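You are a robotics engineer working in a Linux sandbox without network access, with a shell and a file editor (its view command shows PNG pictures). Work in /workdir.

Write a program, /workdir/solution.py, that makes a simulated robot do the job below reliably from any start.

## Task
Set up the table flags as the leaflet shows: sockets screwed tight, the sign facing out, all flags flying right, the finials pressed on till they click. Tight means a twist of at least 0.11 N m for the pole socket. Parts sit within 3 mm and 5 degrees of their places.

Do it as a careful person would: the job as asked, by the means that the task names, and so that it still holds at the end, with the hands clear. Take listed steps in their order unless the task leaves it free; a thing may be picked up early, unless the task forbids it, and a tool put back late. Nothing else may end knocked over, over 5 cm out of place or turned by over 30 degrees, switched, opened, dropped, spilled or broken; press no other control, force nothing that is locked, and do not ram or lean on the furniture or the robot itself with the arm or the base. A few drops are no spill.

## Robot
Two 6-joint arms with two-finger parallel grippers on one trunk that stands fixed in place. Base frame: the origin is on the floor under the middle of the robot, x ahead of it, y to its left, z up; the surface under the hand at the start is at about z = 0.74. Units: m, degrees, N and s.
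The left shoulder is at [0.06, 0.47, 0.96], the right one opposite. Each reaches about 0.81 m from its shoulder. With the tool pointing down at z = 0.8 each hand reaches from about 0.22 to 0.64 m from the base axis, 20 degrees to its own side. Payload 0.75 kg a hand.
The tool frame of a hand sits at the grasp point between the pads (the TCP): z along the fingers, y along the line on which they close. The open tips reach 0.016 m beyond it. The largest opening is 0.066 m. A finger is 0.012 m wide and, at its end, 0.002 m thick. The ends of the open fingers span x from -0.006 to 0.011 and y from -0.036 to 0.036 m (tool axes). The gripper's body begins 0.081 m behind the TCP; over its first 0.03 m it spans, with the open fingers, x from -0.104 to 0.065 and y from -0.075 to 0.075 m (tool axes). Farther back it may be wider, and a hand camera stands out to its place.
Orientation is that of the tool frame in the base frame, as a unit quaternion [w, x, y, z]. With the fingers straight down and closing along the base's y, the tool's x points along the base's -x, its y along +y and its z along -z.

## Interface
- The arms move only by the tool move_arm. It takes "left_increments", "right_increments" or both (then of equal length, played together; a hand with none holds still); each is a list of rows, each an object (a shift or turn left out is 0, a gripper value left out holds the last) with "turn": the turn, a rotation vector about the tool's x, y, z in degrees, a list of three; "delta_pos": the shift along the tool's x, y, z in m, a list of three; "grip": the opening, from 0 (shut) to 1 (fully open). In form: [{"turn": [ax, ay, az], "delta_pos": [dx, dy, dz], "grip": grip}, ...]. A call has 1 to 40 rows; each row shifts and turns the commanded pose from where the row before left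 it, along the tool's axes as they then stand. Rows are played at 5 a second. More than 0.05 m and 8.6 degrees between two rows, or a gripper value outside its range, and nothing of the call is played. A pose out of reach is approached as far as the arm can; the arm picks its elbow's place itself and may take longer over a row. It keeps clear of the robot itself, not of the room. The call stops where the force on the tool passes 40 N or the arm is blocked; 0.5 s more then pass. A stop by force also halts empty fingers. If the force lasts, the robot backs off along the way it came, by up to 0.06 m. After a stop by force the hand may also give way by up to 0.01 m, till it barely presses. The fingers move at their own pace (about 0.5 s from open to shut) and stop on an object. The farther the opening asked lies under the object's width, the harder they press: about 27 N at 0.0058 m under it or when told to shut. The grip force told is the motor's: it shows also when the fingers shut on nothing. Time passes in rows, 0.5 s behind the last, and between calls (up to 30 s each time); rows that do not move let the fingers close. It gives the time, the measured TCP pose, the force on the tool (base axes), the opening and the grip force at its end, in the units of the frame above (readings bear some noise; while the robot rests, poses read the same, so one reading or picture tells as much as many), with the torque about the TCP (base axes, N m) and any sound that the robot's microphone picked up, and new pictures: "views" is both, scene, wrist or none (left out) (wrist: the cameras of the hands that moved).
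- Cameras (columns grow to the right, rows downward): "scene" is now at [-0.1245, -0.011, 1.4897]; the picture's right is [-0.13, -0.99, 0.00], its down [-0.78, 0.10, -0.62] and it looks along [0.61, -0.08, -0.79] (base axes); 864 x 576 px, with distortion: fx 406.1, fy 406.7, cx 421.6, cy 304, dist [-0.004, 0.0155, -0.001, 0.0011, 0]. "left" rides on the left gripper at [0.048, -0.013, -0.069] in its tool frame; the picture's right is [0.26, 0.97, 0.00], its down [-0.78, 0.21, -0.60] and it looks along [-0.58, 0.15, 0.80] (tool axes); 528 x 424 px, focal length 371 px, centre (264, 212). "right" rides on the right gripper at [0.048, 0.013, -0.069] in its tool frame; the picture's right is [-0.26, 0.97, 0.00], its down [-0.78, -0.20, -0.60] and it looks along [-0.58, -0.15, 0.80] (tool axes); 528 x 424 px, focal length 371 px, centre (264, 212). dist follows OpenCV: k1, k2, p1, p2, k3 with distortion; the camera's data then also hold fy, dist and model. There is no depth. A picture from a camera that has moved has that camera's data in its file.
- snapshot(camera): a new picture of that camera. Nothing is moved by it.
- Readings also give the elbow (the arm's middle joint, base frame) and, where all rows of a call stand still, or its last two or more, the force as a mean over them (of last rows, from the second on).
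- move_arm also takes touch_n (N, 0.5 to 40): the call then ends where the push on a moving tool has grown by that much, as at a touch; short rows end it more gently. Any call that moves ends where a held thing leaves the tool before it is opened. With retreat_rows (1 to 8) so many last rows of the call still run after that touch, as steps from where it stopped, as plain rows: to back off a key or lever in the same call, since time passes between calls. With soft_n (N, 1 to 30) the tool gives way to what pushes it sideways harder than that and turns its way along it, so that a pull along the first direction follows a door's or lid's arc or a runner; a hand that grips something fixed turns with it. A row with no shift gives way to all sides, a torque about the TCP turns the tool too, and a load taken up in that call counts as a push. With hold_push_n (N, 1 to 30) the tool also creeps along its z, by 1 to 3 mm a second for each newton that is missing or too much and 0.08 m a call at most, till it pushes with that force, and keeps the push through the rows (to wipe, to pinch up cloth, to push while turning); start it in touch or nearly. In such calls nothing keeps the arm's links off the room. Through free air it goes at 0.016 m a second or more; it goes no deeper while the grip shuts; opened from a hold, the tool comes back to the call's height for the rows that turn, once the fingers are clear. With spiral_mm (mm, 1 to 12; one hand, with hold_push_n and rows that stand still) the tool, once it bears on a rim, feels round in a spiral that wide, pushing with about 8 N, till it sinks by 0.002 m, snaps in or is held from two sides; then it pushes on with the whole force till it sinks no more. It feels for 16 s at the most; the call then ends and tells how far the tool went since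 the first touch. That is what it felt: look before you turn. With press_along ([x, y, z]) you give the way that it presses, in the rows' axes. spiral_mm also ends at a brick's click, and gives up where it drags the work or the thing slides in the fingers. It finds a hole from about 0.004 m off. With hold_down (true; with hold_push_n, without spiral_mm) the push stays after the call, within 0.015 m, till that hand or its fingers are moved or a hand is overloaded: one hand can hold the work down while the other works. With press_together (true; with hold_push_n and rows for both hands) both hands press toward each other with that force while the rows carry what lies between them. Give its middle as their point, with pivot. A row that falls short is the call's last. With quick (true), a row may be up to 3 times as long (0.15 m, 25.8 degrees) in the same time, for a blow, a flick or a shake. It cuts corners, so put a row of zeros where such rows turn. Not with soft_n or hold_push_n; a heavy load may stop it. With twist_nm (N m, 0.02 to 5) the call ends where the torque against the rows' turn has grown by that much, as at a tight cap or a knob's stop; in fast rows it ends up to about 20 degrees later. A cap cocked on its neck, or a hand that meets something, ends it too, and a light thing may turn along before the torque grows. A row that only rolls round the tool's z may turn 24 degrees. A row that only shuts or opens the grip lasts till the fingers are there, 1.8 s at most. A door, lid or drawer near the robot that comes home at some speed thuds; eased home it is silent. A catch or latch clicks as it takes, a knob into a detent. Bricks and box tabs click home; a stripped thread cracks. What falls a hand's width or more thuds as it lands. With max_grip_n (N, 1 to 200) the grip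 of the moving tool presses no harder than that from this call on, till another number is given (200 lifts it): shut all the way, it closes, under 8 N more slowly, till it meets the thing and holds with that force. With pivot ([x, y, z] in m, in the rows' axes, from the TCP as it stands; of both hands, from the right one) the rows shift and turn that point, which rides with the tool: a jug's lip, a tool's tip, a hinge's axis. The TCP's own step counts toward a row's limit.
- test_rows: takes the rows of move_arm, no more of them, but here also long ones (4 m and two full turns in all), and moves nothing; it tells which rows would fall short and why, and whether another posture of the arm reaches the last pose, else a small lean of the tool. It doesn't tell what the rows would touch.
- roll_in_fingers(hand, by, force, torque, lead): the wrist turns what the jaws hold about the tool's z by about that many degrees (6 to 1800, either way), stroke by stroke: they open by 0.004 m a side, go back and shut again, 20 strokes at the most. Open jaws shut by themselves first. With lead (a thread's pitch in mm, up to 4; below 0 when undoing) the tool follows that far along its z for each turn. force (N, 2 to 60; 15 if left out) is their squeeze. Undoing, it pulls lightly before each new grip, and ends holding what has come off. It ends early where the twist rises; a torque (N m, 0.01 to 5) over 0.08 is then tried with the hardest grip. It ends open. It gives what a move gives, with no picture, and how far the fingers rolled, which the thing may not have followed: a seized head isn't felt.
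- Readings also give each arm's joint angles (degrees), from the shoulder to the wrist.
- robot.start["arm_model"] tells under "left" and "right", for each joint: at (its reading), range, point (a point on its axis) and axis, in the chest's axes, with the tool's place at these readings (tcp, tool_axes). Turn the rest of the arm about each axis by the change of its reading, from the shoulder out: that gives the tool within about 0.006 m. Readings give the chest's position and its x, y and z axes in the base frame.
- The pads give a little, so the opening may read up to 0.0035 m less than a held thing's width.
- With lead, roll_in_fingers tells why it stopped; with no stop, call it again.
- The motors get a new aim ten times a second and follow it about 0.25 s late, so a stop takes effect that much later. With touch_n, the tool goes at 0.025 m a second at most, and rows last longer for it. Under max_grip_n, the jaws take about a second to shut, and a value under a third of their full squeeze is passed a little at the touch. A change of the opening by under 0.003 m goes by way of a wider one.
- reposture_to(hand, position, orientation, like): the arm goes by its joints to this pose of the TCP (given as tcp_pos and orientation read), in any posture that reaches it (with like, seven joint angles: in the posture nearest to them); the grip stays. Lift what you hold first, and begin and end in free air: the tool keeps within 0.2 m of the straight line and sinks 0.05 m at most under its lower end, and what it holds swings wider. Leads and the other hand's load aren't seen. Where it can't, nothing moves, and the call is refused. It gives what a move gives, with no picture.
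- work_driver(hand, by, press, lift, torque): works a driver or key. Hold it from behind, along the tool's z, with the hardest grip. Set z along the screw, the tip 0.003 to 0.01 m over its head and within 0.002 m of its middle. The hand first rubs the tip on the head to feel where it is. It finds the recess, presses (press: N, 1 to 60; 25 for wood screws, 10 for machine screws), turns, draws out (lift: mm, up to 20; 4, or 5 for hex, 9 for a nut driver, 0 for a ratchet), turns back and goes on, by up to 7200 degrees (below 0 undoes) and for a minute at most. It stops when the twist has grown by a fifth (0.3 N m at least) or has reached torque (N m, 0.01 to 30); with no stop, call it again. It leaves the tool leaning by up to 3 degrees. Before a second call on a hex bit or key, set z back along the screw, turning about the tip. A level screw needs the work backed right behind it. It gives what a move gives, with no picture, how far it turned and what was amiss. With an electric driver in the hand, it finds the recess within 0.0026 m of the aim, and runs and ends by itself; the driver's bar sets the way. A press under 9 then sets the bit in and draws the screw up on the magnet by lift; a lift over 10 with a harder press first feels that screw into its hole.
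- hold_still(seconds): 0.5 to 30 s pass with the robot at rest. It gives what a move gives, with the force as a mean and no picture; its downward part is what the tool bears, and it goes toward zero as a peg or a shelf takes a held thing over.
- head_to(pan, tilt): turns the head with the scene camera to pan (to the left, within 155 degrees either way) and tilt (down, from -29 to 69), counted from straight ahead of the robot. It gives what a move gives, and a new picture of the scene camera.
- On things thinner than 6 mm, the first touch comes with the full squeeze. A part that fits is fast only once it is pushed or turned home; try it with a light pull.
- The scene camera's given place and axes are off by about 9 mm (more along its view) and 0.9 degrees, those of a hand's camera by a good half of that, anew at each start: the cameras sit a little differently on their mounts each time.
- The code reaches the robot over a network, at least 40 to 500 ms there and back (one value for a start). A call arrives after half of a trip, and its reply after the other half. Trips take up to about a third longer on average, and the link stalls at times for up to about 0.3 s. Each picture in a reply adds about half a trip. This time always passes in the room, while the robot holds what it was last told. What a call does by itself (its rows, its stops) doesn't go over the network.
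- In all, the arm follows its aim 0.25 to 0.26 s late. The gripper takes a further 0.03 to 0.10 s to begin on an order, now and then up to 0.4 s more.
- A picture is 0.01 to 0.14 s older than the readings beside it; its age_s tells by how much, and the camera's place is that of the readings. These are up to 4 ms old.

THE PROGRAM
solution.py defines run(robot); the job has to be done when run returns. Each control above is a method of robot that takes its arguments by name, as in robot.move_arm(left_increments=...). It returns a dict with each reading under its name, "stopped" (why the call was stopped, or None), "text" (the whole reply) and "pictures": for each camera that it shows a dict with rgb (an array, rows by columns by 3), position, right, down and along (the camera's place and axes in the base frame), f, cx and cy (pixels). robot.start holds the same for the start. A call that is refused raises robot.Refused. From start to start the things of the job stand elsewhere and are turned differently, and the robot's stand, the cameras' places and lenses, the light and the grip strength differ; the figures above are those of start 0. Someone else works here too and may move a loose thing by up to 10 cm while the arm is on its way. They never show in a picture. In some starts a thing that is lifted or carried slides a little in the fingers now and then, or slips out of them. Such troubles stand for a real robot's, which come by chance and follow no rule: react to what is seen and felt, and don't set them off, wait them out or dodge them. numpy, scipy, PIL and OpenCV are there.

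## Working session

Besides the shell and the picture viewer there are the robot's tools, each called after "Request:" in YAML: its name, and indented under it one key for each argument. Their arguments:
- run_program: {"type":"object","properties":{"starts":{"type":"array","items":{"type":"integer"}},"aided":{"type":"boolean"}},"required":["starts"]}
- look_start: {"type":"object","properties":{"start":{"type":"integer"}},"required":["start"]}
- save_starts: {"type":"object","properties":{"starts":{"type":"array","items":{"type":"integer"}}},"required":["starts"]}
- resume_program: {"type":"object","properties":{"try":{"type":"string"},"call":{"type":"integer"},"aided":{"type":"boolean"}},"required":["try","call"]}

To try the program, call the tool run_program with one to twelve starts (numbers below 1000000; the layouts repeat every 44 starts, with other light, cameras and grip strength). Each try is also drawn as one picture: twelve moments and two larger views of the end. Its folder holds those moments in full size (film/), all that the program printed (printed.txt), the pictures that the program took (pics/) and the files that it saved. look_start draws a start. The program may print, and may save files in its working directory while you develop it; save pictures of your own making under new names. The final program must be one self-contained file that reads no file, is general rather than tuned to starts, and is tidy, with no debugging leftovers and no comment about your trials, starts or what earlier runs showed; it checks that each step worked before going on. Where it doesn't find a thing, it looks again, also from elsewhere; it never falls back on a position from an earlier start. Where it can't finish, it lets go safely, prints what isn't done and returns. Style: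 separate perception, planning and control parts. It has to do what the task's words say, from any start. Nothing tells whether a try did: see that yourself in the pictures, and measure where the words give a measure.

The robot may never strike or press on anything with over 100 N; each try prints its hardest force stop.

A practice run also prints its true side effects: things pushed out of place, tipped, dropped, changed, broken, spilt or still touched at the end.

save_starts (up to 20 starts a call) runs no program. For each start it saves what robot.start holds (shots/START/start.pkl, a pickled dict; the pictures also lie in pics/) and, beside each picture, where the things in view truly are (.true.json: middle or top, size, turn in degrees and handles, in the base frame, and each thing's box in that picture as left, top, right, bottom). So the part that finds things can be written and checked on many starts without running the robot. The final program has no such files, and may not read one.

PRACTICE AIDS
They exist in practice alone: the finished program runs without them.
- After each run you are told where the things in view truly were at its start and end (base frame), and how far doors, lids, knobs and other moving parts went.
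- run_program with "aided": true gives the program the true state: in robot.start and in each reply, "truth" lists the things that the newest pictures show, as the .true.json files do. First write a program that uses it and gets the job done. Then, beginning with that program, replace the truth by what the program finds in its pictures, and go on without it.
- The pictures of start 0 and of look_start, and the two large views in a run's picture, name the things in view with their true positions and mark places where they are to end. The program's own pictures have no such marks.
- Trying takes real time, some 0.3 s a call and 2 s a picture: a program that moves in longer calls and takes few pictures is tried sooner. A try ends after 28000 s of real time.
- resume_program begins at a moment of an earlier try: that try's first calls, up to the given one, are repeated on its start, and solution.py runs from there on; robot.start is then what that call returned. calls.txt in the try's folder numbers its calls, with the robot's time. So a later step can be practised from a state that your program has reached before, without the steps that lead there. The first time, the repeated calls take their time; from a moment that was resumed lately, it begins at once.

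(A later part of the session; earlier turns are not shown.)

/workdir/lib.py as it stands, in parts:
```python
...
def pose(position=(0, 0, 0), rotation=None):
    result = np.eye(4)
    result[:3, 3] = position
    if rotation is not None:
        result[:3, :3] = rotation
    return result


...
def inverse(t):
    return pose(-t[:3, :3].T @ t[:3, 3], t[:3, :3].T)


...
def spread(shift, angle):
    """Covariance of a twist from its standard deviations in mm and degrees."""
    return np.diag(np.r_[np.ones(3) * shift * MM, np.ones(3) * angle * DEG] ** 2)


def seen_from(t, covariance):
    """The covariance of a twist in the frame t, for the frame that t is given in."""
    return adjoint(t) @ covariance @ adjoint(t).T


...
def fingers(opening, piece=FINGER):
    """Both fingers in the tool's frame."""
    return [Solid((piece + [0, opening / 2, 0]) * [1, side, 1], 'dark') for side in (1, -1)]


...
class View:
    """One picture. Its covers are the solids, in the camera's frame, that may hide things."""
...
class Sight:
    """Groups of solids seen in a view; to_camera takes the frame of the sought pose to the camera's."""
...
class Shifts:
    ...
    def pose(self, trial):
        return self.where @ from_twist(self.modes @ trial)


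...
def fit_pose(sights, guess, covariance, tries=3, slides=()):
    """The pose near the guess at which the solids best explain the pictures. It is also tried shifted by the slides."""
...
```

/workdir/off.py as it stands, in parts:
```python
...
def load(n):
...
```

```bash
cd /workdir && grep -h mount runs/035_*/dev.txt runs/032_*/dev.txt | sort | awk '{printf "%s | ", $0} NR%4==0{print ""}'; cat > t.py <<'EOF'
from off import *
from PIL import Image
import glob
def pic(p):
    d = json.load(open(p[:-4] + '.json')); d['rgb'] = np.array(Image.open(p).convert('RGB')); return d
r, B, parts, L, R, T = load(0)
for d in sorted(glob.glob('runs/036_*')):
    for h in (L, R):
        ps = sorted(glob.glob(f'{d}/pics/0[0-3]?_{h.side}.png'))[1:3]
        sights = []
        for p, op in zip(ps, (0.046, 0.0659)):
            sights.insert(0, Sight(View(pic(p)), [[f] for f in fingers(op)], inverse(h.mount)))
        fit = fit_pose(sights, np.eye(4), seen_from(h.mount, spread(np.array([3.5, 3.5, 6]), 0.35)), tries=6)
        print(d[5:], h.side, [p[-14:] for p in ps], '%.2f' % fit.support, (fit.pose[:3, 3] * 1000).round(1), (np.sqrt(np.diag(fit.covariance))[:3] * 1000).round(2))
EOF
python3 t.py
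```

```text
   [call 148 t=282.0] stopped in row 7 (right hand): the torque grew by the amount asked; the commanded pose is now the measured one |    [call 148 t=325.6] stopped in row 3 (right hand): the torque grew by the amount asked; the commanded pose is now the measured one |    [call 148 t=327.0] stopped in row 14 (right hand): the torque grew by the amount asked; the commanded pose is now the measured one |    [call 150 t=305.5] stopped in row 3 (right hand): the torque grew by the amount asked; the commanded pose is now the measured one | 
   [call 151 t=316.3] stopped in row 16 (right hand): the torque grew by the amount asked; the commanded pose is now the measured one |    [call 153 t=319.1] stopped in row 9 (right hand): the torque grew by the amount asked; the commanded pose is now the measured one |    [call 153 t=326.3] stopped in row 11 (right hand): the torque grew by the amount asked; the commanded pose is now the measured one |    [call 154 t=268.4] stopped in row 9 (right hand): the torque grew by the amount asked; the commanded pose is now the measured one | 
   [call 155 t=288.9] stopped in row 4 (right hand): the torque grew by the amount asked; the commanded pose is now the measured one |    [call 155 t=333.4] stopped in row 4 (right hand): the torque grew by the amount asked; the commanded pose is now the measured one |    [call 157 t=303.9] stopped in row 5 (right hand): the torque grew by the amount asked; the commanded pose is now the measured one |    [call 157 t=339.4] stopped in row 4 (right hand): the torque grew by the amount asked; the commanded pose is now the measured one | 
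   [call 159 t=315.7] stopped in row 7 (right hand): the torque grew by the amount asked; the commanded pose is now the measured one |    [call 159 t=328.2] stopped in row 9 (right hand): the torque grew by the amount asked; the commanded pose is now the measured one |    [call 159 t=335.1] stopped in row 16 (right hand): the torque grew by the amount asked; the commanded pose is now the measured one |    [call 159 t=338.5] stopped in row 14 (right hand): the torque grew by the amount asked; the commanded pose is now the measured one | 
   [call 160 t=314.4] stopped in row 17 (right hand): the torque grew by the amount asked; the commanded pose is now the measured one |    [call 162 t=295.2] stopped in row 4 (right hand): the torque grew by the amount asked; the commanded pose is now the measured one |    [call 162 t=312.4] stopped in row 14 (right hand): the torque grew by the amount asked; the commanded pose is now the measured one |    [call 163 t=339.1] stopped in row 4 (right hand): the torque grew by the amount asked; the commanded pose is now the measured one | 
   [call 163 t=341.9] stopped in row 3 (right hand): the torque grew by the amount asked; the commanded pose is now the measured one |    [call 164 t=281.0] stopped in row 13 (right hand): the torque grew by the amount asked; the commanded pose is now the measured one |    [call 165 t=312.3] stopped in row 3 (right hand): the torque grew by the amount asked; the commanded pose is now the measured one |    [call 165 t=338.2] stopped in row 10 (right hand): the torque grew by the amount asked; the commanded pose is now the measured one | 
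   [call 166 t=321.6] stopped in row 4 (right hand): the torque grew by the amount asked; the commanded pose is now the measured one |    [call 166 t=324.1] stopped in row 8 (right hand): the torque grew by the amount asked; the commanded pose is now the measured one |    [call 166 t=330.1] stopped in row 3 (right hand): the torque grew by the amount asked; the commanded pose is now the measured one |    [call 167 t=350.6] stopped in row 11 (right hand): the torque grew by the amount asked; the commanded pose is now the measured one | 
   [call 168 t=300.4] stopped in row 3 (right hand): the torque grew by the amount asked; the commanded pose is now the measured one |    [call 168 t=345.6] stopped in row 3 (right hand): the torque grew by the amount asked; the commanded pose is now the measured one |    [call 169 t=345.9] stopped in row 4 (right hand): the torque grew by the amount asked; the commanded pose is now the measured one |    [call 170 t=319.9] stopped in row 3 (right hand): the torque grew by the amount asked; the commanded pose is now the measured one | 
   [call 171 t=350.3] stopped in row 3 (right hand): the torque grew by the amount asked; the commanded pose is now the measured one |    [call 172 t=319.1] stopped in row 3 (right hand): the torque grew by the amount asked; the commanded pose is now the measured one |    [call 172 t=327.5] stopped in row 3 (right hand): the torque grew by the amount asked; the commanded pose is now the measured one |    [call 172 t=330.8] stopped in row 6 (right hand): the torque grew by the amount asked; the commanded pose is now the measured one | 
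   [call 172 t=335.0] stopped in row 3 (right hand): the torque grew by the amount asked; the commanded pose is now the measured one |    [call 172 t=349.2] stopped in row 9 (right hand): the torque grew by the amount asked; the commanded pose is now the measured one |    [call 173 t=288.9] stopped in row 3 (right hand): the torque grew by the amount asked; the commanded pose is now the measured one |    [call 174 t=347.7] stopped in row 8 (right hand): the torque grew by the amount asked; the commanded pose is now the measured one | 
   [call 174 t=363.1] stopped in row 16 (right hand): the torque grew by the amount asked; the commanded pose is now the measured one |    [call 175 t=306.5] stopped in row 3 (right hand): the torque grew by the amount asked; the commanded pose is now the measured one |    [call 175 t=330.9] stopped in row 13 (right hand): the torque grew by the amount asked; the commanded pose is now the measured one |    [call 175 t=353.8] stopped in row 3 (right hand): the torque grew by the amount asked; the commanded pose is now the measured one | 
   [call 176 t=353.5] stopped in row 4 (right hand): the torque grew by the amount asked; the commanded pose is now the measured one |    [call 177 t=325.8] stopped in row 3 (right hand): the torque grew by the amount asked; the commanded pose is now the measured one |    [call 177 t=362.8] stopped in row 13 (right hand): the torque grew by the amount asked; the commanded pose is now the measured one |    [call 177 t=362.9] stopped in row 3 (right hand): the torque grew by the amount asked; the commanded pose is now the measured one | 
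   [call 178 t=333.3] stopped in row 3 (right hand): the torque grew by the amount asked; the commanded pose is now the measured one |    [call 178 t=337.5] stopped in row 6 (right hand): the torque grew by the amount asked; the commanded pose is now the measured one |    [call 179 t=294.6] stopped in row 7 (right hand): the torque grew by the amount asked; the commanded pose is now the measured one |    [call 179 t=320.4] stopped in row 3 (right hand): the torque grew by the amount asked; the commanded pose is now the measured one | 
   [call 179 t=341.2] stopped in row 3 (right hand): the torque grew by the amount asked; the commanded pose is now the measured one |    [call 179 t=358.8] stopped in row 3 (right hand): the torque grew by the amount asked; the commanded pose is now the measured one |    [call 180 t=310.5] stopped in row 5 (right hand): the torque grew by the amount asked; the commanded pose is now the measured one |    [call 180 t=313.1] stopped in row 16 (right hand): the torque grew by the amount asked; the commanded pose is now the measured one | 
   [call 180 t=328.4] stopped in row 3 (right hand): the torque grew by the amount asked; the commanded pose is now the measured one |    [call 180 t=346.4] stopped in row 5 (right hand): the torque grew by the amount asked; the commanded pose is now the measured one |    [call 181 t=371.5] stopped in row 3 (right hand): the torque grew by the amount asked; the commanded pose is now the measured one |    [call 182 t=337.3] stopped in row 13 (right hand): the torque grew by the amount asked; the commanded pose is now the measured one | 
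   [call 182 t=357.9] stopped in row 6 (right hand): the torque grew by the amount asked; the commanded pose is now the measured one |    [call 184 t=339.1] stopped in row 3 (right hand): the torque grew by the amount asked; the commanded pose is now the measured one |    [call 184 t=363.0] stopped in row 4 (right hand): the torque grew by the amount asked; the commanded pose is now the measured one |    [call 184 t=373.5] stopped in row 10 (right hand): the torque grew by the amount asked; the commanded pose is now the measured one | 
   [call 185 t=299.5] stopped in row 3 (right hand): the torque grew by the amount asked; the commanded pose is now the measured one |    [call 185 t=325.6] stopped in row 3 (right hand): the torque grew by the amount asked; the commanded pose is now the measured one |    [call 185 t=333.2] stopped in row 3 (right hand): the torque grew by the amount asked; the commanded pose is now the measured one |    [call 185 t=341.1] stopped in row 3 (right hand): the torque grew by the amount asked; the commanded pose is now the measured one | 
   [call 186 t=315.5] stopped in row 4 (right hand): the torque grew by the amount asked; the commanded pose is now the measured one |    [call 186 t=334.7] stopped in row 3 (right hand): the torque grew by the amount asked; the commanded pose is now the measured one |    [call 188 t=349.6] stopped in row 3 (right hand): the torque grew by the amount asked; the commanded pose is now the measured one |    [call 188 t=364.8] stopped in row 5 (right hand): the torque grew by the amount asked; the commanded pose is now the measured one | 
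   [call 188 t=379.2] stopped in row 3 (right hand): the torque grew by the amount asked; the commanded pose is now the measured one |    [call 190 t=322.3] stopped in row 3 (right hand): the torque grew by the amount asked; the commanded pose is now the measured one |    [call 190 t=357.1] stopped in row 4 (right hand): the torque grew by the amount asked; the commanded pose is now the measured one |    [call 191 t=338.3] stopped in row 3 (right hand): the torque grew by the amount asked; the commanded pose is now the measured one | 
   [call 192 t=331.6] stopped in row 3 (right hand): the torque grew by the amount asked; the commanded pose is now the measured one |    [call 192 t=347.5] stopped in row 3 (right hand): the torque grew by the amount asked; the commanded pose is now the measured one |    [call 193 t=353.0] stopped in row 16 (right hand): the torque grew by the amount asked; the commanded pose is now the measured one |    [call 194 t=323.2] stopped in row 4 (right hand): the torque grew by the amount asked; the commanded pose is now the measured one | 
   [call 195 t=356.1] stopped in row 3 (right hand): the torque grew by the amount asked; the commanded pose is now the measured one |    [call 198 t=376.8] stopped in row 7 (right hand): the torque grew by the amount asked; the commanded pose is now the measured one |    [call 199 t=334.3] stopped in row 15 (right hand): the torque grew by the amount asked; the commanded pose is now the measured one |    [call 199 t=366.8] stopped in row 4 (right hand): the torque grew by the amount asked; the commanded pose is now the measured one | 
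   [call 200 t=338.7] stopped in row 3 (right hand): the torque grew by the amount asked; the commanded pose is now the measured one |    [call 201 t=329.0] stopped in row 4 (right hand): the torque grew by the amount asked; the commanded pose is now the measured one |    [call 202 t=336.2] stopped in row 13 (right hand): the torque grew by the amount asked; the commanded pose is now the measured one |    [call 205 t=372.8] stopped in row 4 (right hand): the torque grew by the amount asked; the commanded pose is now the measured one | 
   [call 206 t=386.6] stopped in row 5 (right hand): the torque grew by the amount asked; the commanded pose is now the measured one |    [call 208 t=346.0] stopped in row 3 (right hand): the torque grew by the amount asked; the commanded pose is now the measured one |    [call 209 t=345.9] stopped in row 13 (right hand): the torque grew by the amount asked; the commanded pose is now the measured one |    [call 210 t=384.6] stopped in row 3 (right hand): the torque grew by the amount asked; the commanded pose is now the measured one | 
   [call 214 t=382.3] stopped in row 4 (right hand): the torque grew by the amount asked; the commanded pose is now the measured one |    [call 219 t=357.9] stopped in row 12 (right hand): the torque grew by the amount asked; the commanded pose is now the measured one |    [call 220 t=396.0] stopped in row 3 (right hand): the torque grew by the amount asked; the commanded pose is now the measured one |    [call 228 t=404.8] stopped in row 3 (right hand): the torque grew by the amount asked; the commanded pose is now the measured one | 
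   [call 274 t=600.3] stopped in row 14 (left hand): the torque grew by the amount asked; the commanded pose is now the measured one |    [call 282 t=614.6] stopped in row 13 (left hand): the torque grew by the amount asked; the commanded pose is now the measured one |    [call 289 t=596.4] stopped in row 3 (right hand): the torque grew by the amount asked; the commanded pose is now the measured one |    [call 290 t=628.5] stopped in row 14 (left hand): the torque grew by the amount asked; the commanded pose is now the measured one | 
   [call 294 t=570.6] stopped in row 15 (left hand): the torque grew by the amount asked; the commanded pose is now the measured one |    [call 295 t=610.4] stopped in row 11 (right hand): the torque grew by the amount asked; the commanded pose is now the measured one |    [call 296 t=603.8] stopped in row 3 (right hand): the torque grew by the amount asked; the commanded pose is now the measured one |    [call 298 t=642.3] stopped in row 13 (left hand): the torque grew by the amount asked; the commanded pose is now the measured one | 
   [call 301 t=632.5] stopped in row 13 (right hand): the torque grew by the amount asked; the commanded pose is now the measured one |    [call 302 t=612.7] stopped in row 7 (right hand): the torque grew by the amount asked; the commanded pose is now the measured one |    [call 303 t=580.1] stopped in row 3 (left hand): the torque grew by the amount asked; the commanded pose is now the measured one |    [call 303 t=611.4] stopped in row 3 (right hand): the torque grew by the amount asked; the commanded pose is now the measured one | 
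   [call 308 t=623.2] stopped in row 9 (right hand): the torque grew by the amount asked; the commanded pose is now the measured one |    [call 309 t=552.4] stopped in row 3 (right hand): the torque grew by the amount asked; the commanded pose is now the measured one |    [call 309 t=608.1] stopped in row 5 (right hand): the torque grew by the amount asked; the commanded pose is now the measured one |    [call 309 t=618.0] stopped in row 3 (right hand): the torque grew by the amount asked; the commanded pose is now the measured one | 
< truncated lines 29-52 >
...the amount asked; the commanded pose is now the measured one |    [call 452 t=804.7] stopped in row 4 (left hand): the torque grew by the amount asked; the commanded pose is now the measured one | 
   [call 454 t=781.7] stopped in row 14 (right hand): the torque grew by the amount asked; the commanded pose is now the measured one |    [call 454 t=845.3] stopped in row 3 (left hand): the torque grew by the amount asked; the commanded pose is now the measured one |    [call 454 t=897.7] stopped in row 6 (right hand): the torque grew by the amount asked; the commanded pose is now the measured one |    [call 456 t=762.1] stopped in row 4 (left hand): the torque grew by the amount asked; the commanded pose is now the measured one | 
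   [call 456 t=923.2] stopped in row 17 (left hand): the torque grew by the amount asked; the commanded pose is now the measured one |    [call 457 t=945.1] stopped in row 8 (left hand): the torque grew by the amount asked; the commanded pose is now the measured one |    [call 458 t=809.8] stopped in row 3 (left hand): the torque grew by the amount asked; the commanded pose is now the measured one |    [call 460 t=850.6] stopped in row 3 (left hand): the torque grew by the amount asked; the commanded pose is now the measured one | 
   [call 461 t=793.5] stopped in row 14 (right hand): the torque grew by the amount asked; the commanded pose is now the measured one |    [call 461 t=803.7] stopped in row 8 (left hand): the torque grew by the amount asked; the commanded pose is now the measured one |    [call 463 t=767.7] stopped in row 3 (left hand): the torque grew by the amount asked; the commanded pose is now the measured one |    [call 464 t=814.8] stopped in row 3 (left hand): the torque grew by the amount asked; the commanded pose is now the measured one | 
   [call 464 t=909.3] stopped in row 4 (right hand): the torque grew by the amount asked; the commanded pose is now the measured one |    [call 465 t=887.3] stopped in row 11 (left hand): the torque grew by the amount asked; the commanded pose is now the measured one |    [call 465 t=927.8] stopped in row 3 (left hand): the torque grew by the amount asked; the commanded pose is now the measured one |    [call 466 t=860.0] stopped in row 3 (left hand): the torque grew by the amount asked; the commanded pose is now the measured one | 
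   [call 468 t=858.5] stopped in row 3 (left hand): the torque grew by the amount asked; the commanded pose is now the measured one |    [call 469 t=813.9] stopped in row 10 (left hand): the torque grew by the amount asked; the commanded pose is now the measured one |    [call 470 t=773.3] stopped in row 3 (left hand): the torque grew by the amount asked; the commanded pose is now the measured one |    [call 470 t=915.4] stopped in row 4 (right hand): the torque grew by the amount asked; the commanded pose is now the measured one | 
   [call 472 t=896.9] stopped in row 10 (left hand): the torque grew by the amount asked; the commanded pose is now the measured one |    [call 473 t=823.6] stopped in row 3 (left hand): the torque grew by the amount asked; the commanded pose is now the measured one |    [call 474 t=867.9] stopped in row 3 (left hand): the torque grew by the amount asked; the commanded pose is now the measured one |    [call 475 t=939.1] stopped in row 3 (left hand): the torque grew by the amount asked; the commanded pose is now the measured one | 
   [call 476 t=822.7] stopped in row 10 (left hand): the torque grew by the amount asked; the commanded pose is now the measured one |    [call 476 t=848.4] stopped in row 4 (right hand): the torque grew by the amount asked; the commanded pose is now the measured one |    [call 476 t=921.4] stopped in row 4 (right hand): the torque grew by the amount asked; the commanded pose is now the measured one |    [call 479 t=906.4] stopped in row 10 (left hand): the torque grew by the amount asked; the commanded pose is now the measured one | 
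   [call 482 t=927.6] stopped in row 4 (right hand): the torque grew by the amount asked; the commanded pose is now the measured one |    [call 482 t=946.3] stopped in row 3 (left hand): the torque grew by the amount asked; the commanded pose is now the measured one |    [call 483 t=854.8] stopped in row 4 (right hand): the torque grew by the amount asked; the commanded pose is now the measured one |    [call 484 t=829.7] stopped in row 3 (left hand): the torque grew by the amount asked; the commanded pose is now the measured one | 
   [call 484 t=878.1] stopped in row 3 (left hand): the torque grew by the amount asked; the commanded pose is now the measured one |    [call 486 t=916.8] stopped in row 10 (left hand): the torque grew by the amount asked; the commanded pose is now the measured one |    [call 487 t=869.1] stopped in row 9 (left hand): the torque grew by the amount asked; the commanded pose is now the measured one |    [call 490 t=861.2] stopped in row 3 (right hand): the torque grew by the amount asked; the commanded pose is now the measured one | 
   [call 490 t=883.9] stopped in row 3 (left hand): the torque grew by the amount asked; the commanded pose is now the measured one |    [call 491 t=837.2] stopped in row 10 (left hand): the torque grew by the amount asked; the commanded pose is now the measured one |    [call 494 t=877.0] stopped in row 9 (left hand): the torque grew by the amount asked; the commanded pose is now the measured one |    [call 495 t=942.3] stopped in row 17 (left hand): the torque grew by the amount asked; the commanded pose is now the measured one | 
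   [call 497 t=867.8] stopped in row 3 (right hand): the torque grew by the amount asked; the commanded pose is now the measured one |    [call 497 t=890.8] stopped in row 3 (left hand): the torque grew by the amount asked; the commanded pose is now the measured one |    [call 500 t=884.9] stopped in row 9 (left hand): the torque grew by the amount asked; the commanded pose is now the measured one |    [call 502 t=956.9] stopped in row 12 (left hand): the torque grew by the amount asked; the commanded pose is now the measured one | 
   [call 504 t=874.2] stopped in row 3 (right hand): the torque grew by the amount asked; the commanded pose is now the measured one |    [call 505 t=958.5] stopped in row 16 (left hand): the torque grew by the amount asked; the commanded pose is now the measured one |    [call 506 t=892.0] stopped in row 8 (left hand): the torque grew by the amount asked; the commanded pose is now the measured one |    [call 514 t=893.1] stopped in row 7 (left hand): the torque grew by the amount asked; the commanded pose is now the measured one | 
   [call 516 t=976.9] stopped in row 3 (left hand): the torque grew by the amount asked; the commanded pose is now the measured one |    [call 517 t=835.6] stopped in row 8 (left hand): the torque grew by the amount asked; the commanded pose is now the measured one |    [call 521 t=902.5] stopped in row 11 (left hand): the torque grew by the amount asked; the commanded pose is now the measured one |    [call 523 t=843.8] stopped in row 11 (left hand): the torque grew by the amount asked; the commanded pose is now the measured one | 
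   [call 523 t=984.7] stopped in row 3 (left hand): the torque grew by the amount asked; the commanded pose is now the measured one |    [call 524 t=945.8] stopped in row 17 (left hand): the torque grew by the amount asked; the commanded pose is now the measured one |    [call 529 t=852.7] stopped in row 11 (left hand): the torque grew by the amount asked; the commanded pose is now the measured one |    [call 530 t=996.1] stopped in row 16 (left hand): the torque grew by the amount asked; the commanded pose is now the measured one | 
   [call 531 t=915.0] stopped in row 9 (left hand): the torque grew by the amount asked; the commanded pose is now the measured one |    [call 531 t=957.4] stopped in row 16 (left hand): the torque grew by the amount asked; the commanded pose is now the measured one |    [call 538 t=924.0] stopped in row 11 (left hand): the torque grew by the amount asked; the commanded pose is now the measured one |    [call 540 t=972.2] stopped in row 16 (left hand): the torque grew by the amount asked; the commanded pose is now the measured one | 
   [call 547 t=853.1] stopped in row 3 (left hand): the torque grew by the amount asked; the commanded pose is now the measured one |    [call 553 t=902.5] stopped in row 8 (left hand): the torque grew by the amount asked; the commanded pose is now the measured one |    [call 554 t=859.6] stopped in row 3 (left hand): the torque grew by the amount asked; the commanded pose is now the measured one |    [call 562 t=912.0] stopped in row 4 (left hand): the torque grew by the amount asked; the commanded pose is now the measured one | 
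   [call 564 t=869.1] stopped in row 3 (left hand): the torque grew by the amount asked; the commanded pose is now the measured one |    [call 568 t=917.4] stopped in row 4 (left hand): the torque grew by the amount asked; the commanded pose is now the measured one |    [call 572 t=876.1] stopped in row 3 (left hand): the torque grew by the amount asked; the commanded pose is now the measured one |    [call 574 t=1061.0] stopped in row 13 (left hand): the torque grew by the amount asked; the commanded pose is now the measured one | 
   [call 578 t=926.8] stopped in row 5 (left hand): the torque grew by the amount asked; the commanded pose is now the measured one |    [call 582 t=888.0] stopped in row 13 (left hand): the torque grew by the amount asked; the commanded pose is now the measured one |    [call 584 t=1076.1] stopped in row 15 (left hand): the torque grew by the amount asked; the commanded pose is now the measured one |    [call 584 t=932.1] stopped in row 4 (left hand): the torque grew by the amount asked; the commanded pose is now the measured one | 
   [call 591 t=1083.9] stopped in row 3 (left hand): the torque grew by the amount asked; the commanded pose is now the measured one |    [call 618 t=953.4] stopped in row 8 (left hand): the torque grew by the amount asked; the commanded pose is now the measured one |    [call 625 t=961.9] stopped in row 9 (left hand): the torque grew by the amount asked; the commanded pose is now the measured one |    [call 631 t=970.3] stopped in row 8 (left hand): the torque grew by the amount asked; the commanded pose is now the measured one | 
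   [call 652 t=1118.9] stopped in row 10 (left hand): the torque grew by the amount asked; the commanded pose is now the measured one |    [call 660 t=1130.3] stopped in row 9 (left hand): the torque grew by the amount asked; the commanded pose is now the measured one |    [call 668 t=1141.2] stopped in row 9 (left hand): the torque grew by the amount asked; the commanded pose is now the measured one | left mount 0.70 [-3.1  6.  10. ] | 
left mount 0.71 [-5.1  3.8 10.1] | left mount 0.72 [-1.2  7.9  5.8] | left mount 0.74 [ 6.5  7.3 -2.3] | left mount 0.74 [-14.7   3.5  14. ] | 
left mount 0.74 [-7.7  2.6  8.5] | left mount 0.75 [-1.9  1.5  4.5] | left mount 0.75 [-6.1  4.   3.8] | left mount 0.76 [ 7.3 -1.5 -2.9] | 
left mount 0.76 [-4.3 -3.4  7.5] | left mount 0.78 [ 6.1 -7.4 -1.4] | left mount 0.79 [ 2.2 -1.9  1.1] | left mount 0.79 [ 3.4 -3.   3.6] | 
left mount 0.79 [-0.2  3.1  3.3] | left mount 0.80 [-1.4  0.9 -2.4] | left mount 0.80 [-1.4 -0.1 -0. ] | left mount 0.81 [ 5.2  3.  -3.4] | 
left mount 0.82 [ 1.5 -2.3  0.8] | left mount 0.83 [ 1.4  2.1 -2.8] | left mount 0.85 [ 0.8 -3.3 -2.1] | left mount 0.85 [-5.3 -3.6 -1.3] | 
left mount 0.89 [ 1.2  0.6 -6.4] | left mount 0.89 [-2.8 -2.6 -3.1] | left mount 0.92 [ 4.3  1.8 -9.9] | right mount 0.61 [-6.9 -3.4  4.8] | 
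right mount 0.65 [-0.9  1.8  3.9] | right mount 0.65 [-9.6 -4.7  6.5] | right mount 0.66 [-2.2  1.6  4.4] | right mount 0.66 [-3.8 -4.1  5.3] | 
right mount 0.72 [-0.3  2.7  2.1] | right mount 0.72 [-2.  -2.8  2.9] | right mount 0.72 [-3.3 -7.6  3.4] | right mount 0.75 [ 1.  -1.   3.3] | 
right mount 0.75 [ 1.8 -1.1 -2.2] | right mount 0.75 [-1.1  0.7  5.1] | right mount 0.75 [-2.9  0.4  6.1] | right mount 0.75 [3.1 2.8 2.4] | 
right mount 0.77 [ 1.1  2.7 -1.1] | right mount 0.78 [ 3.   1.7 -0.5] | right mount 0.78 [-3.9 -2.1  2.6] | right mount 0.79 [ 2.3 -1.9 -2.3] | 
right mount 0.80 [ 0.9  6.2 -2. ] | right mount 0.82 [-2.1  1.7 -3. ] | right mount 0.85 [-3.5  2.2 -2.1] | right mount 0.86 [13.6  2.3 -9.9] | 
right mount 0.87 [ 0.6  3.8 -7.7] | right mount 0.88 [ 0.3  0.5 -7.3] | right mount 0.90 [  8.4   1.6 -13.1] | 036_start441 left ['s/014_left.png', 's/016_left.png'] 0.77 [-1.9 -3.   4.1] [0.04 0.03 0.16]
036_start441 right ['/034_right.png', '/036_right.png'] 0.72 [-2.7 -6.2  5.5] [0.04 0.03 0.13]
036_start457 left ['s/013_left.png', 's/015_left.png'] 0.78 [10.1 -2.1 -3.9] [0.03 0.03 0.19]
036_start457 right ['/032_right.png', '/034_right.png'] 0.71 [-3.1 -3.6  4.7] [0.05 0.03 0.16]
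036_start459 left ['s/013_left.png', 's/015_left.png'] 0.75 [-4.2  3.6  2.3] [0.05 0.03 0.18]
036_start459 right ['/033_right.png', '/035_right.png'] 0.63 [-12.5  -4.8   7.1] [0.07 0.04 0.2 ]
036_start460 left ['s/013_left.png', 's/015_left.png'] 0.79 [-6.  -3.7  1.7] [0.05 0.03 0.16]
036_start460 right ['/032_right.png', '/034_right.png'] 0.73 [-3.  -6.4  1.5] [0.04 0.03 0.15]
036_start462 left ['s/014_left.png', 's/016_left.png'] 0.73 [-6.7  2.5  7.2] [0.05 0.03 0.14]
036_start462 right ['/034_right.png', '/036_right.png'] 0.78 [ 4.4  5.6 -0.8] [0.03 0.03 0.13]
036_start465 left ['s/013_left.png', 's/015_left.png'] 0.74 [-3.6  5.   3.5] [0.05 0.03 0.16]
036_start465 right ['/033_right.png', '/035_right.png'] 0.71 [0.1 1.  4.4] [0.04 0.03 0.15]
036_start468 left ['s/013_left.png', 's/015_left.png'] 0.90 [ 1.1 -0.6 -5. ] [0.04 0.03 0.16]
036_start468 right ['/032_right.png', '/034_right.png'] 0.71 [-8.3 -3.7  5.3] [0.05 0.03 0.14]
036_start470 left ['s/014_left.png', 's/017_left.png'] 0.81 [3.8 0.5 4.1] [0.04 0.03 0.18]
036_start470 right ['/034_right.png', '/037_right.png'] 0.78 [-1.9 -4.  -1.6] [0.05 0.03 0.2 ]
036_start472 left ['s/013_left.png', 's/015_left.png'] 0.70 [-4.2  3.8 13.3] [0.05 0.03 0.14]
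036_start472 right ['/032_right.png', '/034_right.png'] 0.87 [ 3.9  6.1 -6.1] [0.03 0.02 0.13]
036_start474 left ['s/013_left.png', 's/015_left.png'] 0.80 [-0.8 -3.8  0.5] [0.04 0.03 0.17]
036_start474 right ['/033_right.png', '/035_right.png'] 0.72 [-1.2 -3.2  5.4] [0.04 0.03 0.14]
036_start476 left ['s/013_left.png', 's/015_left.png'] 0.75 [-3.6 -2.1  8.8] [0.05 0.03 0.17]
036_start476 right ['/033_right.png', '/035_right.png'] 0.67 [-3.   2.3  0.5] [0.05 0.03 0.16]
036_start479 left ['s/013_left.png', 's/015_left.png'] 0.89 [ 1.1 -2.  -5.8] [0.04 0.03 0.15]
036_start479 right ['/032_right.png', '/034_right.png'] 0.80 [ 1.6  1.8 -1.3] [0.03 0.03 0.14]
```

```bash
cd /workdir && cmp solution.py solution_036.txt && echo identical && wc solution.py && python3 -m py_compile solution.py && echo compiles && grep -nE "open\(|imwrite|imread|pickle|truth|np\.save|np\.load|os\.|sys\." solution.py; echo ---; grep -nE "^import|^from" solution.py; echo ---; grep -nE "#" solution.py | head -150
```

```text
identical
  2271  13098 106648 solution.py
compiles
---
7:import re
8:from contextlib import suppress
9:from copy import copy
10:from dataclasses import dataclass, replace
11:from functools import cached_property, partial
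12:from itertools import groupby, product, takewhile
14:import cv2
15:import numpy as np
16:from scipy.linalg import block_diag
17:from scipy.spatial import ConvexHull
18:from scipy.spatial.distance import cdist
19:from scipy.spatial.transform import Rotation
---
21:# ======================================================================================
22:# Geometry
23:# ======================================================================================
108:# ======================================================================================
109:# The shapes of the kit and of the hand
110:# ======================================================================================
170:# A mast is a pole with its flag, whose loose sleeve hangs toward the cloth.
208:# Table, board, plinth, slot, sign holder, the leaning leaflet (three steps), things beside the board, wall shelf.
250:# ======================================================================================
251:# Perception
252:# ======================================================================================
254:# ---- fitting shapes to the edges in a picture ----
271:# A tone is stronger in a piece than round it; a shade only tells what the piece itself looks like.
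552:# ---- finding the board and the loose parts ----
582:# For each colour: its hue and how far that may stray, in degrees, and its usual saturation.
693:# ======================================================================================
694:# Planning
695:# ======================================================================================
697:# ---- the arms ----
827:# ---- free postures and ways ----
945:# ---- grasps ----
1039:# ---- where to look from ----
1089:# ---- how to turn a socket ----
1137:# ---- how to carry a part ----
1139:# Once a part is held, a way may pass this much closer to things than a plan would.
1247:# ======================================================================================
1248:# Control
1249:# ======================================================================================
1251:# ---- moving an arm ----
1403:    # ---- moving ----
1467:    # ---- looking ----
1551:# ---- taking and passing parts ----
1714:# ---- fitting one part into another ----
1909:# Along and across the watching camera's line of sight.
1948:# ---- screwing ----
2024:# ======================================================================================
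2025:# The job
2026:# ======================================================================================
2049:    # ---- finding things ----
2109:    # ---- the steps ----
2228:    # ---- when something goes wrong ----
```

```bash
cd /workdir && ls && cat summ.sh && ls -d runs/* 2>/dev/null | tail -20
```

```text
__pycache__
base.py
build.sh
dev
dev_028
dev_031
dev_032
dev_035
dev_036
eng.py
ev.py
fing.py
fing2.py
fing3.py
full.py
geo1.py
geo2.py
geo3.py
kin.py
last.sh
lib.py
mont.py
off.py
ov.py
pics
rec.py
runs
s1.txt
s2.txt
shots
solution.py
solution_036.txt
st.py
start0
sub.py
summ.sh
sweep.py
t.out
t.py
t1.txt
t2.py
t2.txt
t_fl.py
t_side.py
t_tri.py
tools_list.py
v
yaws.py
#!/bin/bash
# summ.sh NNN: short summary of each start of a run
for d in /workdir/runs/$1_*; do echo "== $(basename $d) $(grep ^END $d/dev.txt) | probes $(grep -c '^    probe' $d/dev.txt) | tries $(awk '/^STEP/{if(n>1)printf "%s:%d ",s,n; n=0; s=$4 $5} /^    depth/{n++} END{if(n>1)printf "%s:%d",s,n}' $d/dev.txt) | yaw $(grep '  flag yaw' $d/dev.txt | awk '{printf "%s ",$3}')"; grep -E "heard" $d/dev.txt | grep -v snap | cut -c1-100 | head -3; done
runs/035_start120
runs/035_start121
runs/035_start123
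runs/035_start126
runs/035_start130
runs/035_start88
runs/035_start90
runs/035_start98
runs/036_start441
runs/036_start457
runs/036_start459
runs/036_start460
runs/036_start462
runs/036_start465
runs/036_start468
runs/036_start470
runs/036_start472
runs/036_start474
runs/036_start476
runs/036_start479
```

```bash
cd /workdir && for d in runs/036_*; do echo "== $d"; cat $d/printed.txt | cut -c1-200; done; ls runs/036_start472
```

```text
== runs/036_start441
The table flags are set up.
== runs/036_start457
The table flags are set up.
== runs/036_start459
The table flags are set up.
== runs/036_start460
The table flags are set up.
== runs/036_start462
The table flags are set up.
== runs/036_start465
putting the left socket on: the socket slipped out of the left hand
The table flags are set up.
== runs/036_start468
The table flags are set up.
== runs/036_start470
The table flags are set up.
== runs/036_start472
putting the right socket on: the socket is not where it was
pressing the left finial on: the fingers missed the finial
pressing the left finial on: the fingers missed the finial
pressing the left finial on: the fingers missed the finial
setting the flags to fly right: the fingers missed the finial
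The table flags are set up.
== runs/036_start474
The table flags are set up.
== runs/036_start476
The table flags are set up.
== runs/036_start479
putting the right socket on: the socket slipped out of the right hand
putting the left socket on: the socket slipped out of the left hand
The table flags are set up.
calls.txt
film
film.png
pics
printed.txt
solution.py
```

```bash
cd /workdir && sed -n 1,6p solution.py && sed -n 2024,2271p solution.py
```

```text
"""Sets up the table flags: sockets, sign, poles, flags and finials, in the leaflet's order.

Parts of the file: geometry, the kit's shapes, perception, planning, control, the job.
Poses are 4 x 4 matrices in the board's frame: its origin is on the floor under the middle
of the board, x runs away from the robot, y to the left and z up. Lengths are in metres.
"""
# ======================================================================================
# The job
# ======================================================================================

PLACES = ('right', 'middle', 'left')
FLAG_COLOURS = ('purple', 'orange', 'teal')
KIT = ([('pole', 'brass')] * 3 + [('flag', colour) for colour in FLAG_COLOURS] + [('sign', 'red')]
       + [('socket', 'brass')] * 3 + [('finial', 'brass')] * 3)
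HEAD_POSES = ((0, 52), (18, 58), (-18, 58), (0, 44))
LOOKOUTS = [np.array([x, y, BOARD_Z]) for x, y in product((0.1, -0.1), (0.25, 0.0, -0.25))]
SEATED_DOUBT = {'socket': spread(np.array([1.5, 1.5, 3]), 1.5), 'pole': spread(np.array([1.5, 1.5, 4]), 1.5),
                'sign': spread(np.array([0.7, 1.5, 3]), np.array([2.5, 1, 0.6])), 'finial': spread(4, 3),
                'flag': spread(np.array([3, 4, 4]), np.array([2, 1.5, 3]))}
POLE_LEAN = 2 * DEG
TRIES = 5


class Job:
    """Keeps track of the parts, and takes the leaflet's steps in their order."""

    def __init__(self, robot):
        self.robot, self.hands, self.fitted = robot, [], {}
        self.parts = [Part('pole', pose(cup)) for cup in CUPS]
        self.halfway, self.screwing = None, {}

    # ---- finding things ----

    def overviews(self):
        """Pictures of the board from one head pose after the other, each with the board's pose."""
        for pan, tilt in HEAD_POSES:
            view = View(self.robot.head_to(pan=pan, tilt=tilt)['pictures']['scene'])
            board = find_board(view)
            if board is not None:
                yield view, board

    def views(self):
        """Pictures to search for parts in: the head's first, then the hands'."""
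        for hand in self.hands:
            hand.go_home()
        yield from (view for view, _ in self.overviews())
        for spot in LOOKOUTS:
            yield look_at(self.hands, spot, 70 * DEG)[1]

    def take_stock(self, view):
        """Replaces what is known of the loose parts by what a picture shows."""
        survey = Survey(view)
        found = [part for part in self.parts if part.fitted]
        found += [pole for pole in (Part('pole', pose(cup)) for cup in CUPS) if survey.shows(pole) > 0.25]
        for part in found:
            survey.explain(part.solids())
        for kind, colour in KIT:
            if sum((part.kind, part.colour) == (kind, colour) for part in found) < KIT.count((kind, colour)):
                where = survey.search(kind, colour)
                if where is not None:
                    found.append(Part(kind, where, colour))
                    survey.explain(found[-1].solids())
        self.parts[:] = found

    def choose(self, kind, colour):
        """Finds a loose part of this kind. Those farthest right go first, as the places do, and lying ones last."""
        for view in self.views():
            self.take_stock(view)
            loose = [part for part in self.parts if (part.kind, part.colour) == (kind, colour) and not part.fitted]
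            lying = None
            for part in sorted(loose, key=lambda part: part.foot[1]):
                if part.upright and kind not in SET_DOWN or self.inspect(part):
                    if part.upright:
                        return part
                    lying = lying or part
            if lying:
                return lying
        raise Setback(f'no {kind} is to be found')

    def inspect(self, part):
        """Has a close look at how a round part stands or lies. False if it isn't there."""
        middle = (part.foot + part.top) / 2
        _, view = look_at(self.hands, middle, 50 * DEG)
        fit = identify(view, part.kind, middle)
        if fit.support < LEAST_SUPPORT[part.kind]:
            return False
        part.pose = fit.pose
        if part.upright:
            part.pose = pose(np.r_[part.foot[:2], surface_z(part.foot)])
        return True

    # ---- the steps ----

    def prepare(self):
        """Finds the board, and learns where the cameras sit and how the arms bend."""
        board = next((board for _, board in self.overviews()), None)
        if board is None:
            raise Setback('the board is not to be found')
        if not self.hands:
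            left, right = (Hand(self.robot, side, inverse(board), self.parts) for side in ('left', 'right'))
            self.hands, left.other, right.other = [left, right], right, left
        for hand in self.hands:
            with suppress(Setback):
                hand.slide(shifted(hand.tool, max(0, hand.home[2, 3] - hand.tool[2, 3]) * UP), step=0.03)
        self.take_stock(next(self.views()))
        for hand in self.hands:
            hand.find_mount()
            calibrate(hand)

    def install(self, kind, colour, bearer, place):
        """Fits a part of the kit onto its bearer, and checks that it stays there."""
        joint = JOINTS[kind]
        seat = mouth_of(bearer.kind, bearer.pose) @ pose(-joint.depth * UP)
        part = next((hand.load for hand in self.hands if hand.load), self.halfway) or self.choose(kind, colour)
        hand = fetch(self.hands, part, seat, joint.rise)
        viewer = mate(hand, bearer, seat)
        if kind == 'flag':
            with suppress(Setback):
                swing_flag(hand)
        let_go(hand)
        fit = self.find_seated(viewer, kind, seat)
        offset = to_twist(inverse(seat) @ fit.pose)
        if not fit.good:
            raise Lost(f'the {kind} did not stay on the {bearer.kind}')
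        if (highest_corner(offset) if kind == 'sign' else offset[2]) > max(0.004, joint.depth / 4) and kind != 'finial':
            part.pose, part.rise, self.halfway = fit.pose, max(LIFT, joint.rise - offset[2]), part
            raise Setback(f'the {kind} is not all the way down')
        part.pose, part.fitted = seat, True
        self.fitted[kind, place], self.halfway = part, None

    def find_seated(self, viewer, kind, seat):
        """Looks for a part on its seat, if need be also from elsewhere."""
        guess = shifted(seat, 0.001 * UP)
        fit = viewer.find(viewer.look(), kind, guess, SEATED_DOUBT[kind])
        if not fit.good:
            with suppress(Setback):
                viewer, view = look_at(self.hands, carry(seat, HEIGHT[kind] / 2 * UP), 25 * DEG)
                fit = viewer.find(view, kind, guess, SEATED_DOUBT[kind])
        return fit

    def fit_socket(self, place):
        self.install('socket', 'brass', Part('stud', pose(STUDS[place])), place)

    def fit_sign(self):
        self.install('sign', 'red', Part('slot', pose(SLOT)), 1)

    def fit_pole(self, place):
        self.install('pole', 'brass', self.fitted['socket', place], place)

    def fit_flag(self, place):
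        pole = self.fitted['pole', place]
        self.install('flag', FLAG_COLOURS[place], pole, place)
        pole.pose = pose(pole.foot, turn([POLE_LEAN, 0, 0]))
        self.fitted['flag', place].pose = pole.pose @ pose(COLLAR * UP)

    def fit_finial(self, place):
        self.install('finial', 'brass', Part('mast', self.fitted['flag', place].pose), place)

    def tighten_socket(self, place):
        self.screwing.setdefault(place, Screwing(self.fitted['socket', place], STUDS[place])).tighten(self.hands)

    def check_flag(self, place):
        """Looks at a flag from above, and gives the angle by which it misses flying to the right."""
        flag, finial = self.fitted['flag', place], self.fitted['finial', place]
        hand, view = look_at(self.hands, carry(flag.pose, [0, -0.05, 0.07]), 65 * DEG)
        fit = hand.find(view, 'flag', flag.pose, spread(2, np.array([1, 1, 12])))
        if not fit.good:
            raise Setback('the flag is not to be seen')
        flag.pose = flag.pose @ pose(rotation=turn_z(yaw_of(fit.pose) - yaw_of(flag.pose)))
        finial.pose = flag.pose @ pose((HEIGHT['mast'] - JOINTS['finial'].depth) * UP)
        return abs(yaw_of(flag.pose))

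    def turn_flag(self, place):
        """Turns a flag, together with its pole, by the finial."""
        flag, finial = self.fitted['flag', place], self.fitted['finial', place]
        hand, tool = plan_swing(self.hands, finial)
        if hand is None:
            raise Setback('neither hand can turn the flag')
        hand.other.go_home()
        close_on(hand, replace(finial), tool, spread(2.5, 1.5))
        with suppress(Setback):
            swing_flag(hand)
        let_go(hand)
        flag.pose = flag.pose @ pose(rotation=turn_z(-yaw_of(flag.pose)))

    def trim_flags(self):
        """Turns flags that don't fly to the right, till all do with none touched since."""
        for tolerance in np.linspace(1.6, 3.6, 7) * DEG:
            settled = True
            for place in range(len(PLACES)):
                if self.check_flag(place) > tolerance:
                    self.turn_flag(place)
                    settled = False
            if settled:
                return
        raise Setback('the flags do not stay turned')

    def steps(self):
        """What is to be done, in order: (name, action)."""
        yield 'finding the board', self.prepare
        for place, name in enumerate(PLACES):
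            yield f'putting the {name} socket on', partial(self.fit_socket, place)
            yield f'screwing the {name} socket tight', partial(self.tighten_socket, place)
        yield 'putting the sign in', self.fit_sign
        for words, action in (('putting the {} pole in', self.fit_pole), ('putting the {} flag on', self.fit_flag),
                              ('pressing the {} finial on', self.fit_finial)):
            for place, name in enumerate(PLACES):
                yield words.format(name), partial(action, place)
        yield 'setting the flags to fly right', self.trim_flags

    # ---- when something goes wrong ----

    def recover(self, setback):
        """Frees the empty hands and takes them out of the way."""
        if isinstance(setback, Lost) and not any(hand.load for hand in self.hands):
            self.halfway = None
        for hand in self.hands:
            with suppress(Setback):
                if not hand.load and gap(hand.tool, hand.home)[0] > 0.03:
                    hand.grip(min(hand.opening + 0.016, FULL_OPENING))
                    hand.slide(backed(hand.tool, 0.03))
            with suppress(Setback):
                if not hand.load:
                    hand.go_home()

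    def attempt(self, name, action):
        """Tries a step till it works, each time a little differently. False if it never does."""
        for count in range(TRIES):
            for hand in self.hands:
                hand.whim = min(count, 2)
            try:
                action()
                return True
            except (Setback, np.linalg.LinAlgError) as setback:
                print(f'{name}: {setback}')
                self.recover(setback)
        return False

    def finish(self):
        """Lays down whatever is still held, and takes the hands clear."""
        for hand in self.hands:
            if hand.load:
                with suppress(Setback):
                    lay_down(hand)
        self.recover(None)


def run(robot):
    job = Job(robot)
    steps = list(job.steps())
    while steps and job.attempt(*steps[0]):
        steps.pop(0)
    job.finish()
    print('Not done: ' + '; '.join(name for name, _ in steps) if steps else 'The table flags are set up.')
```

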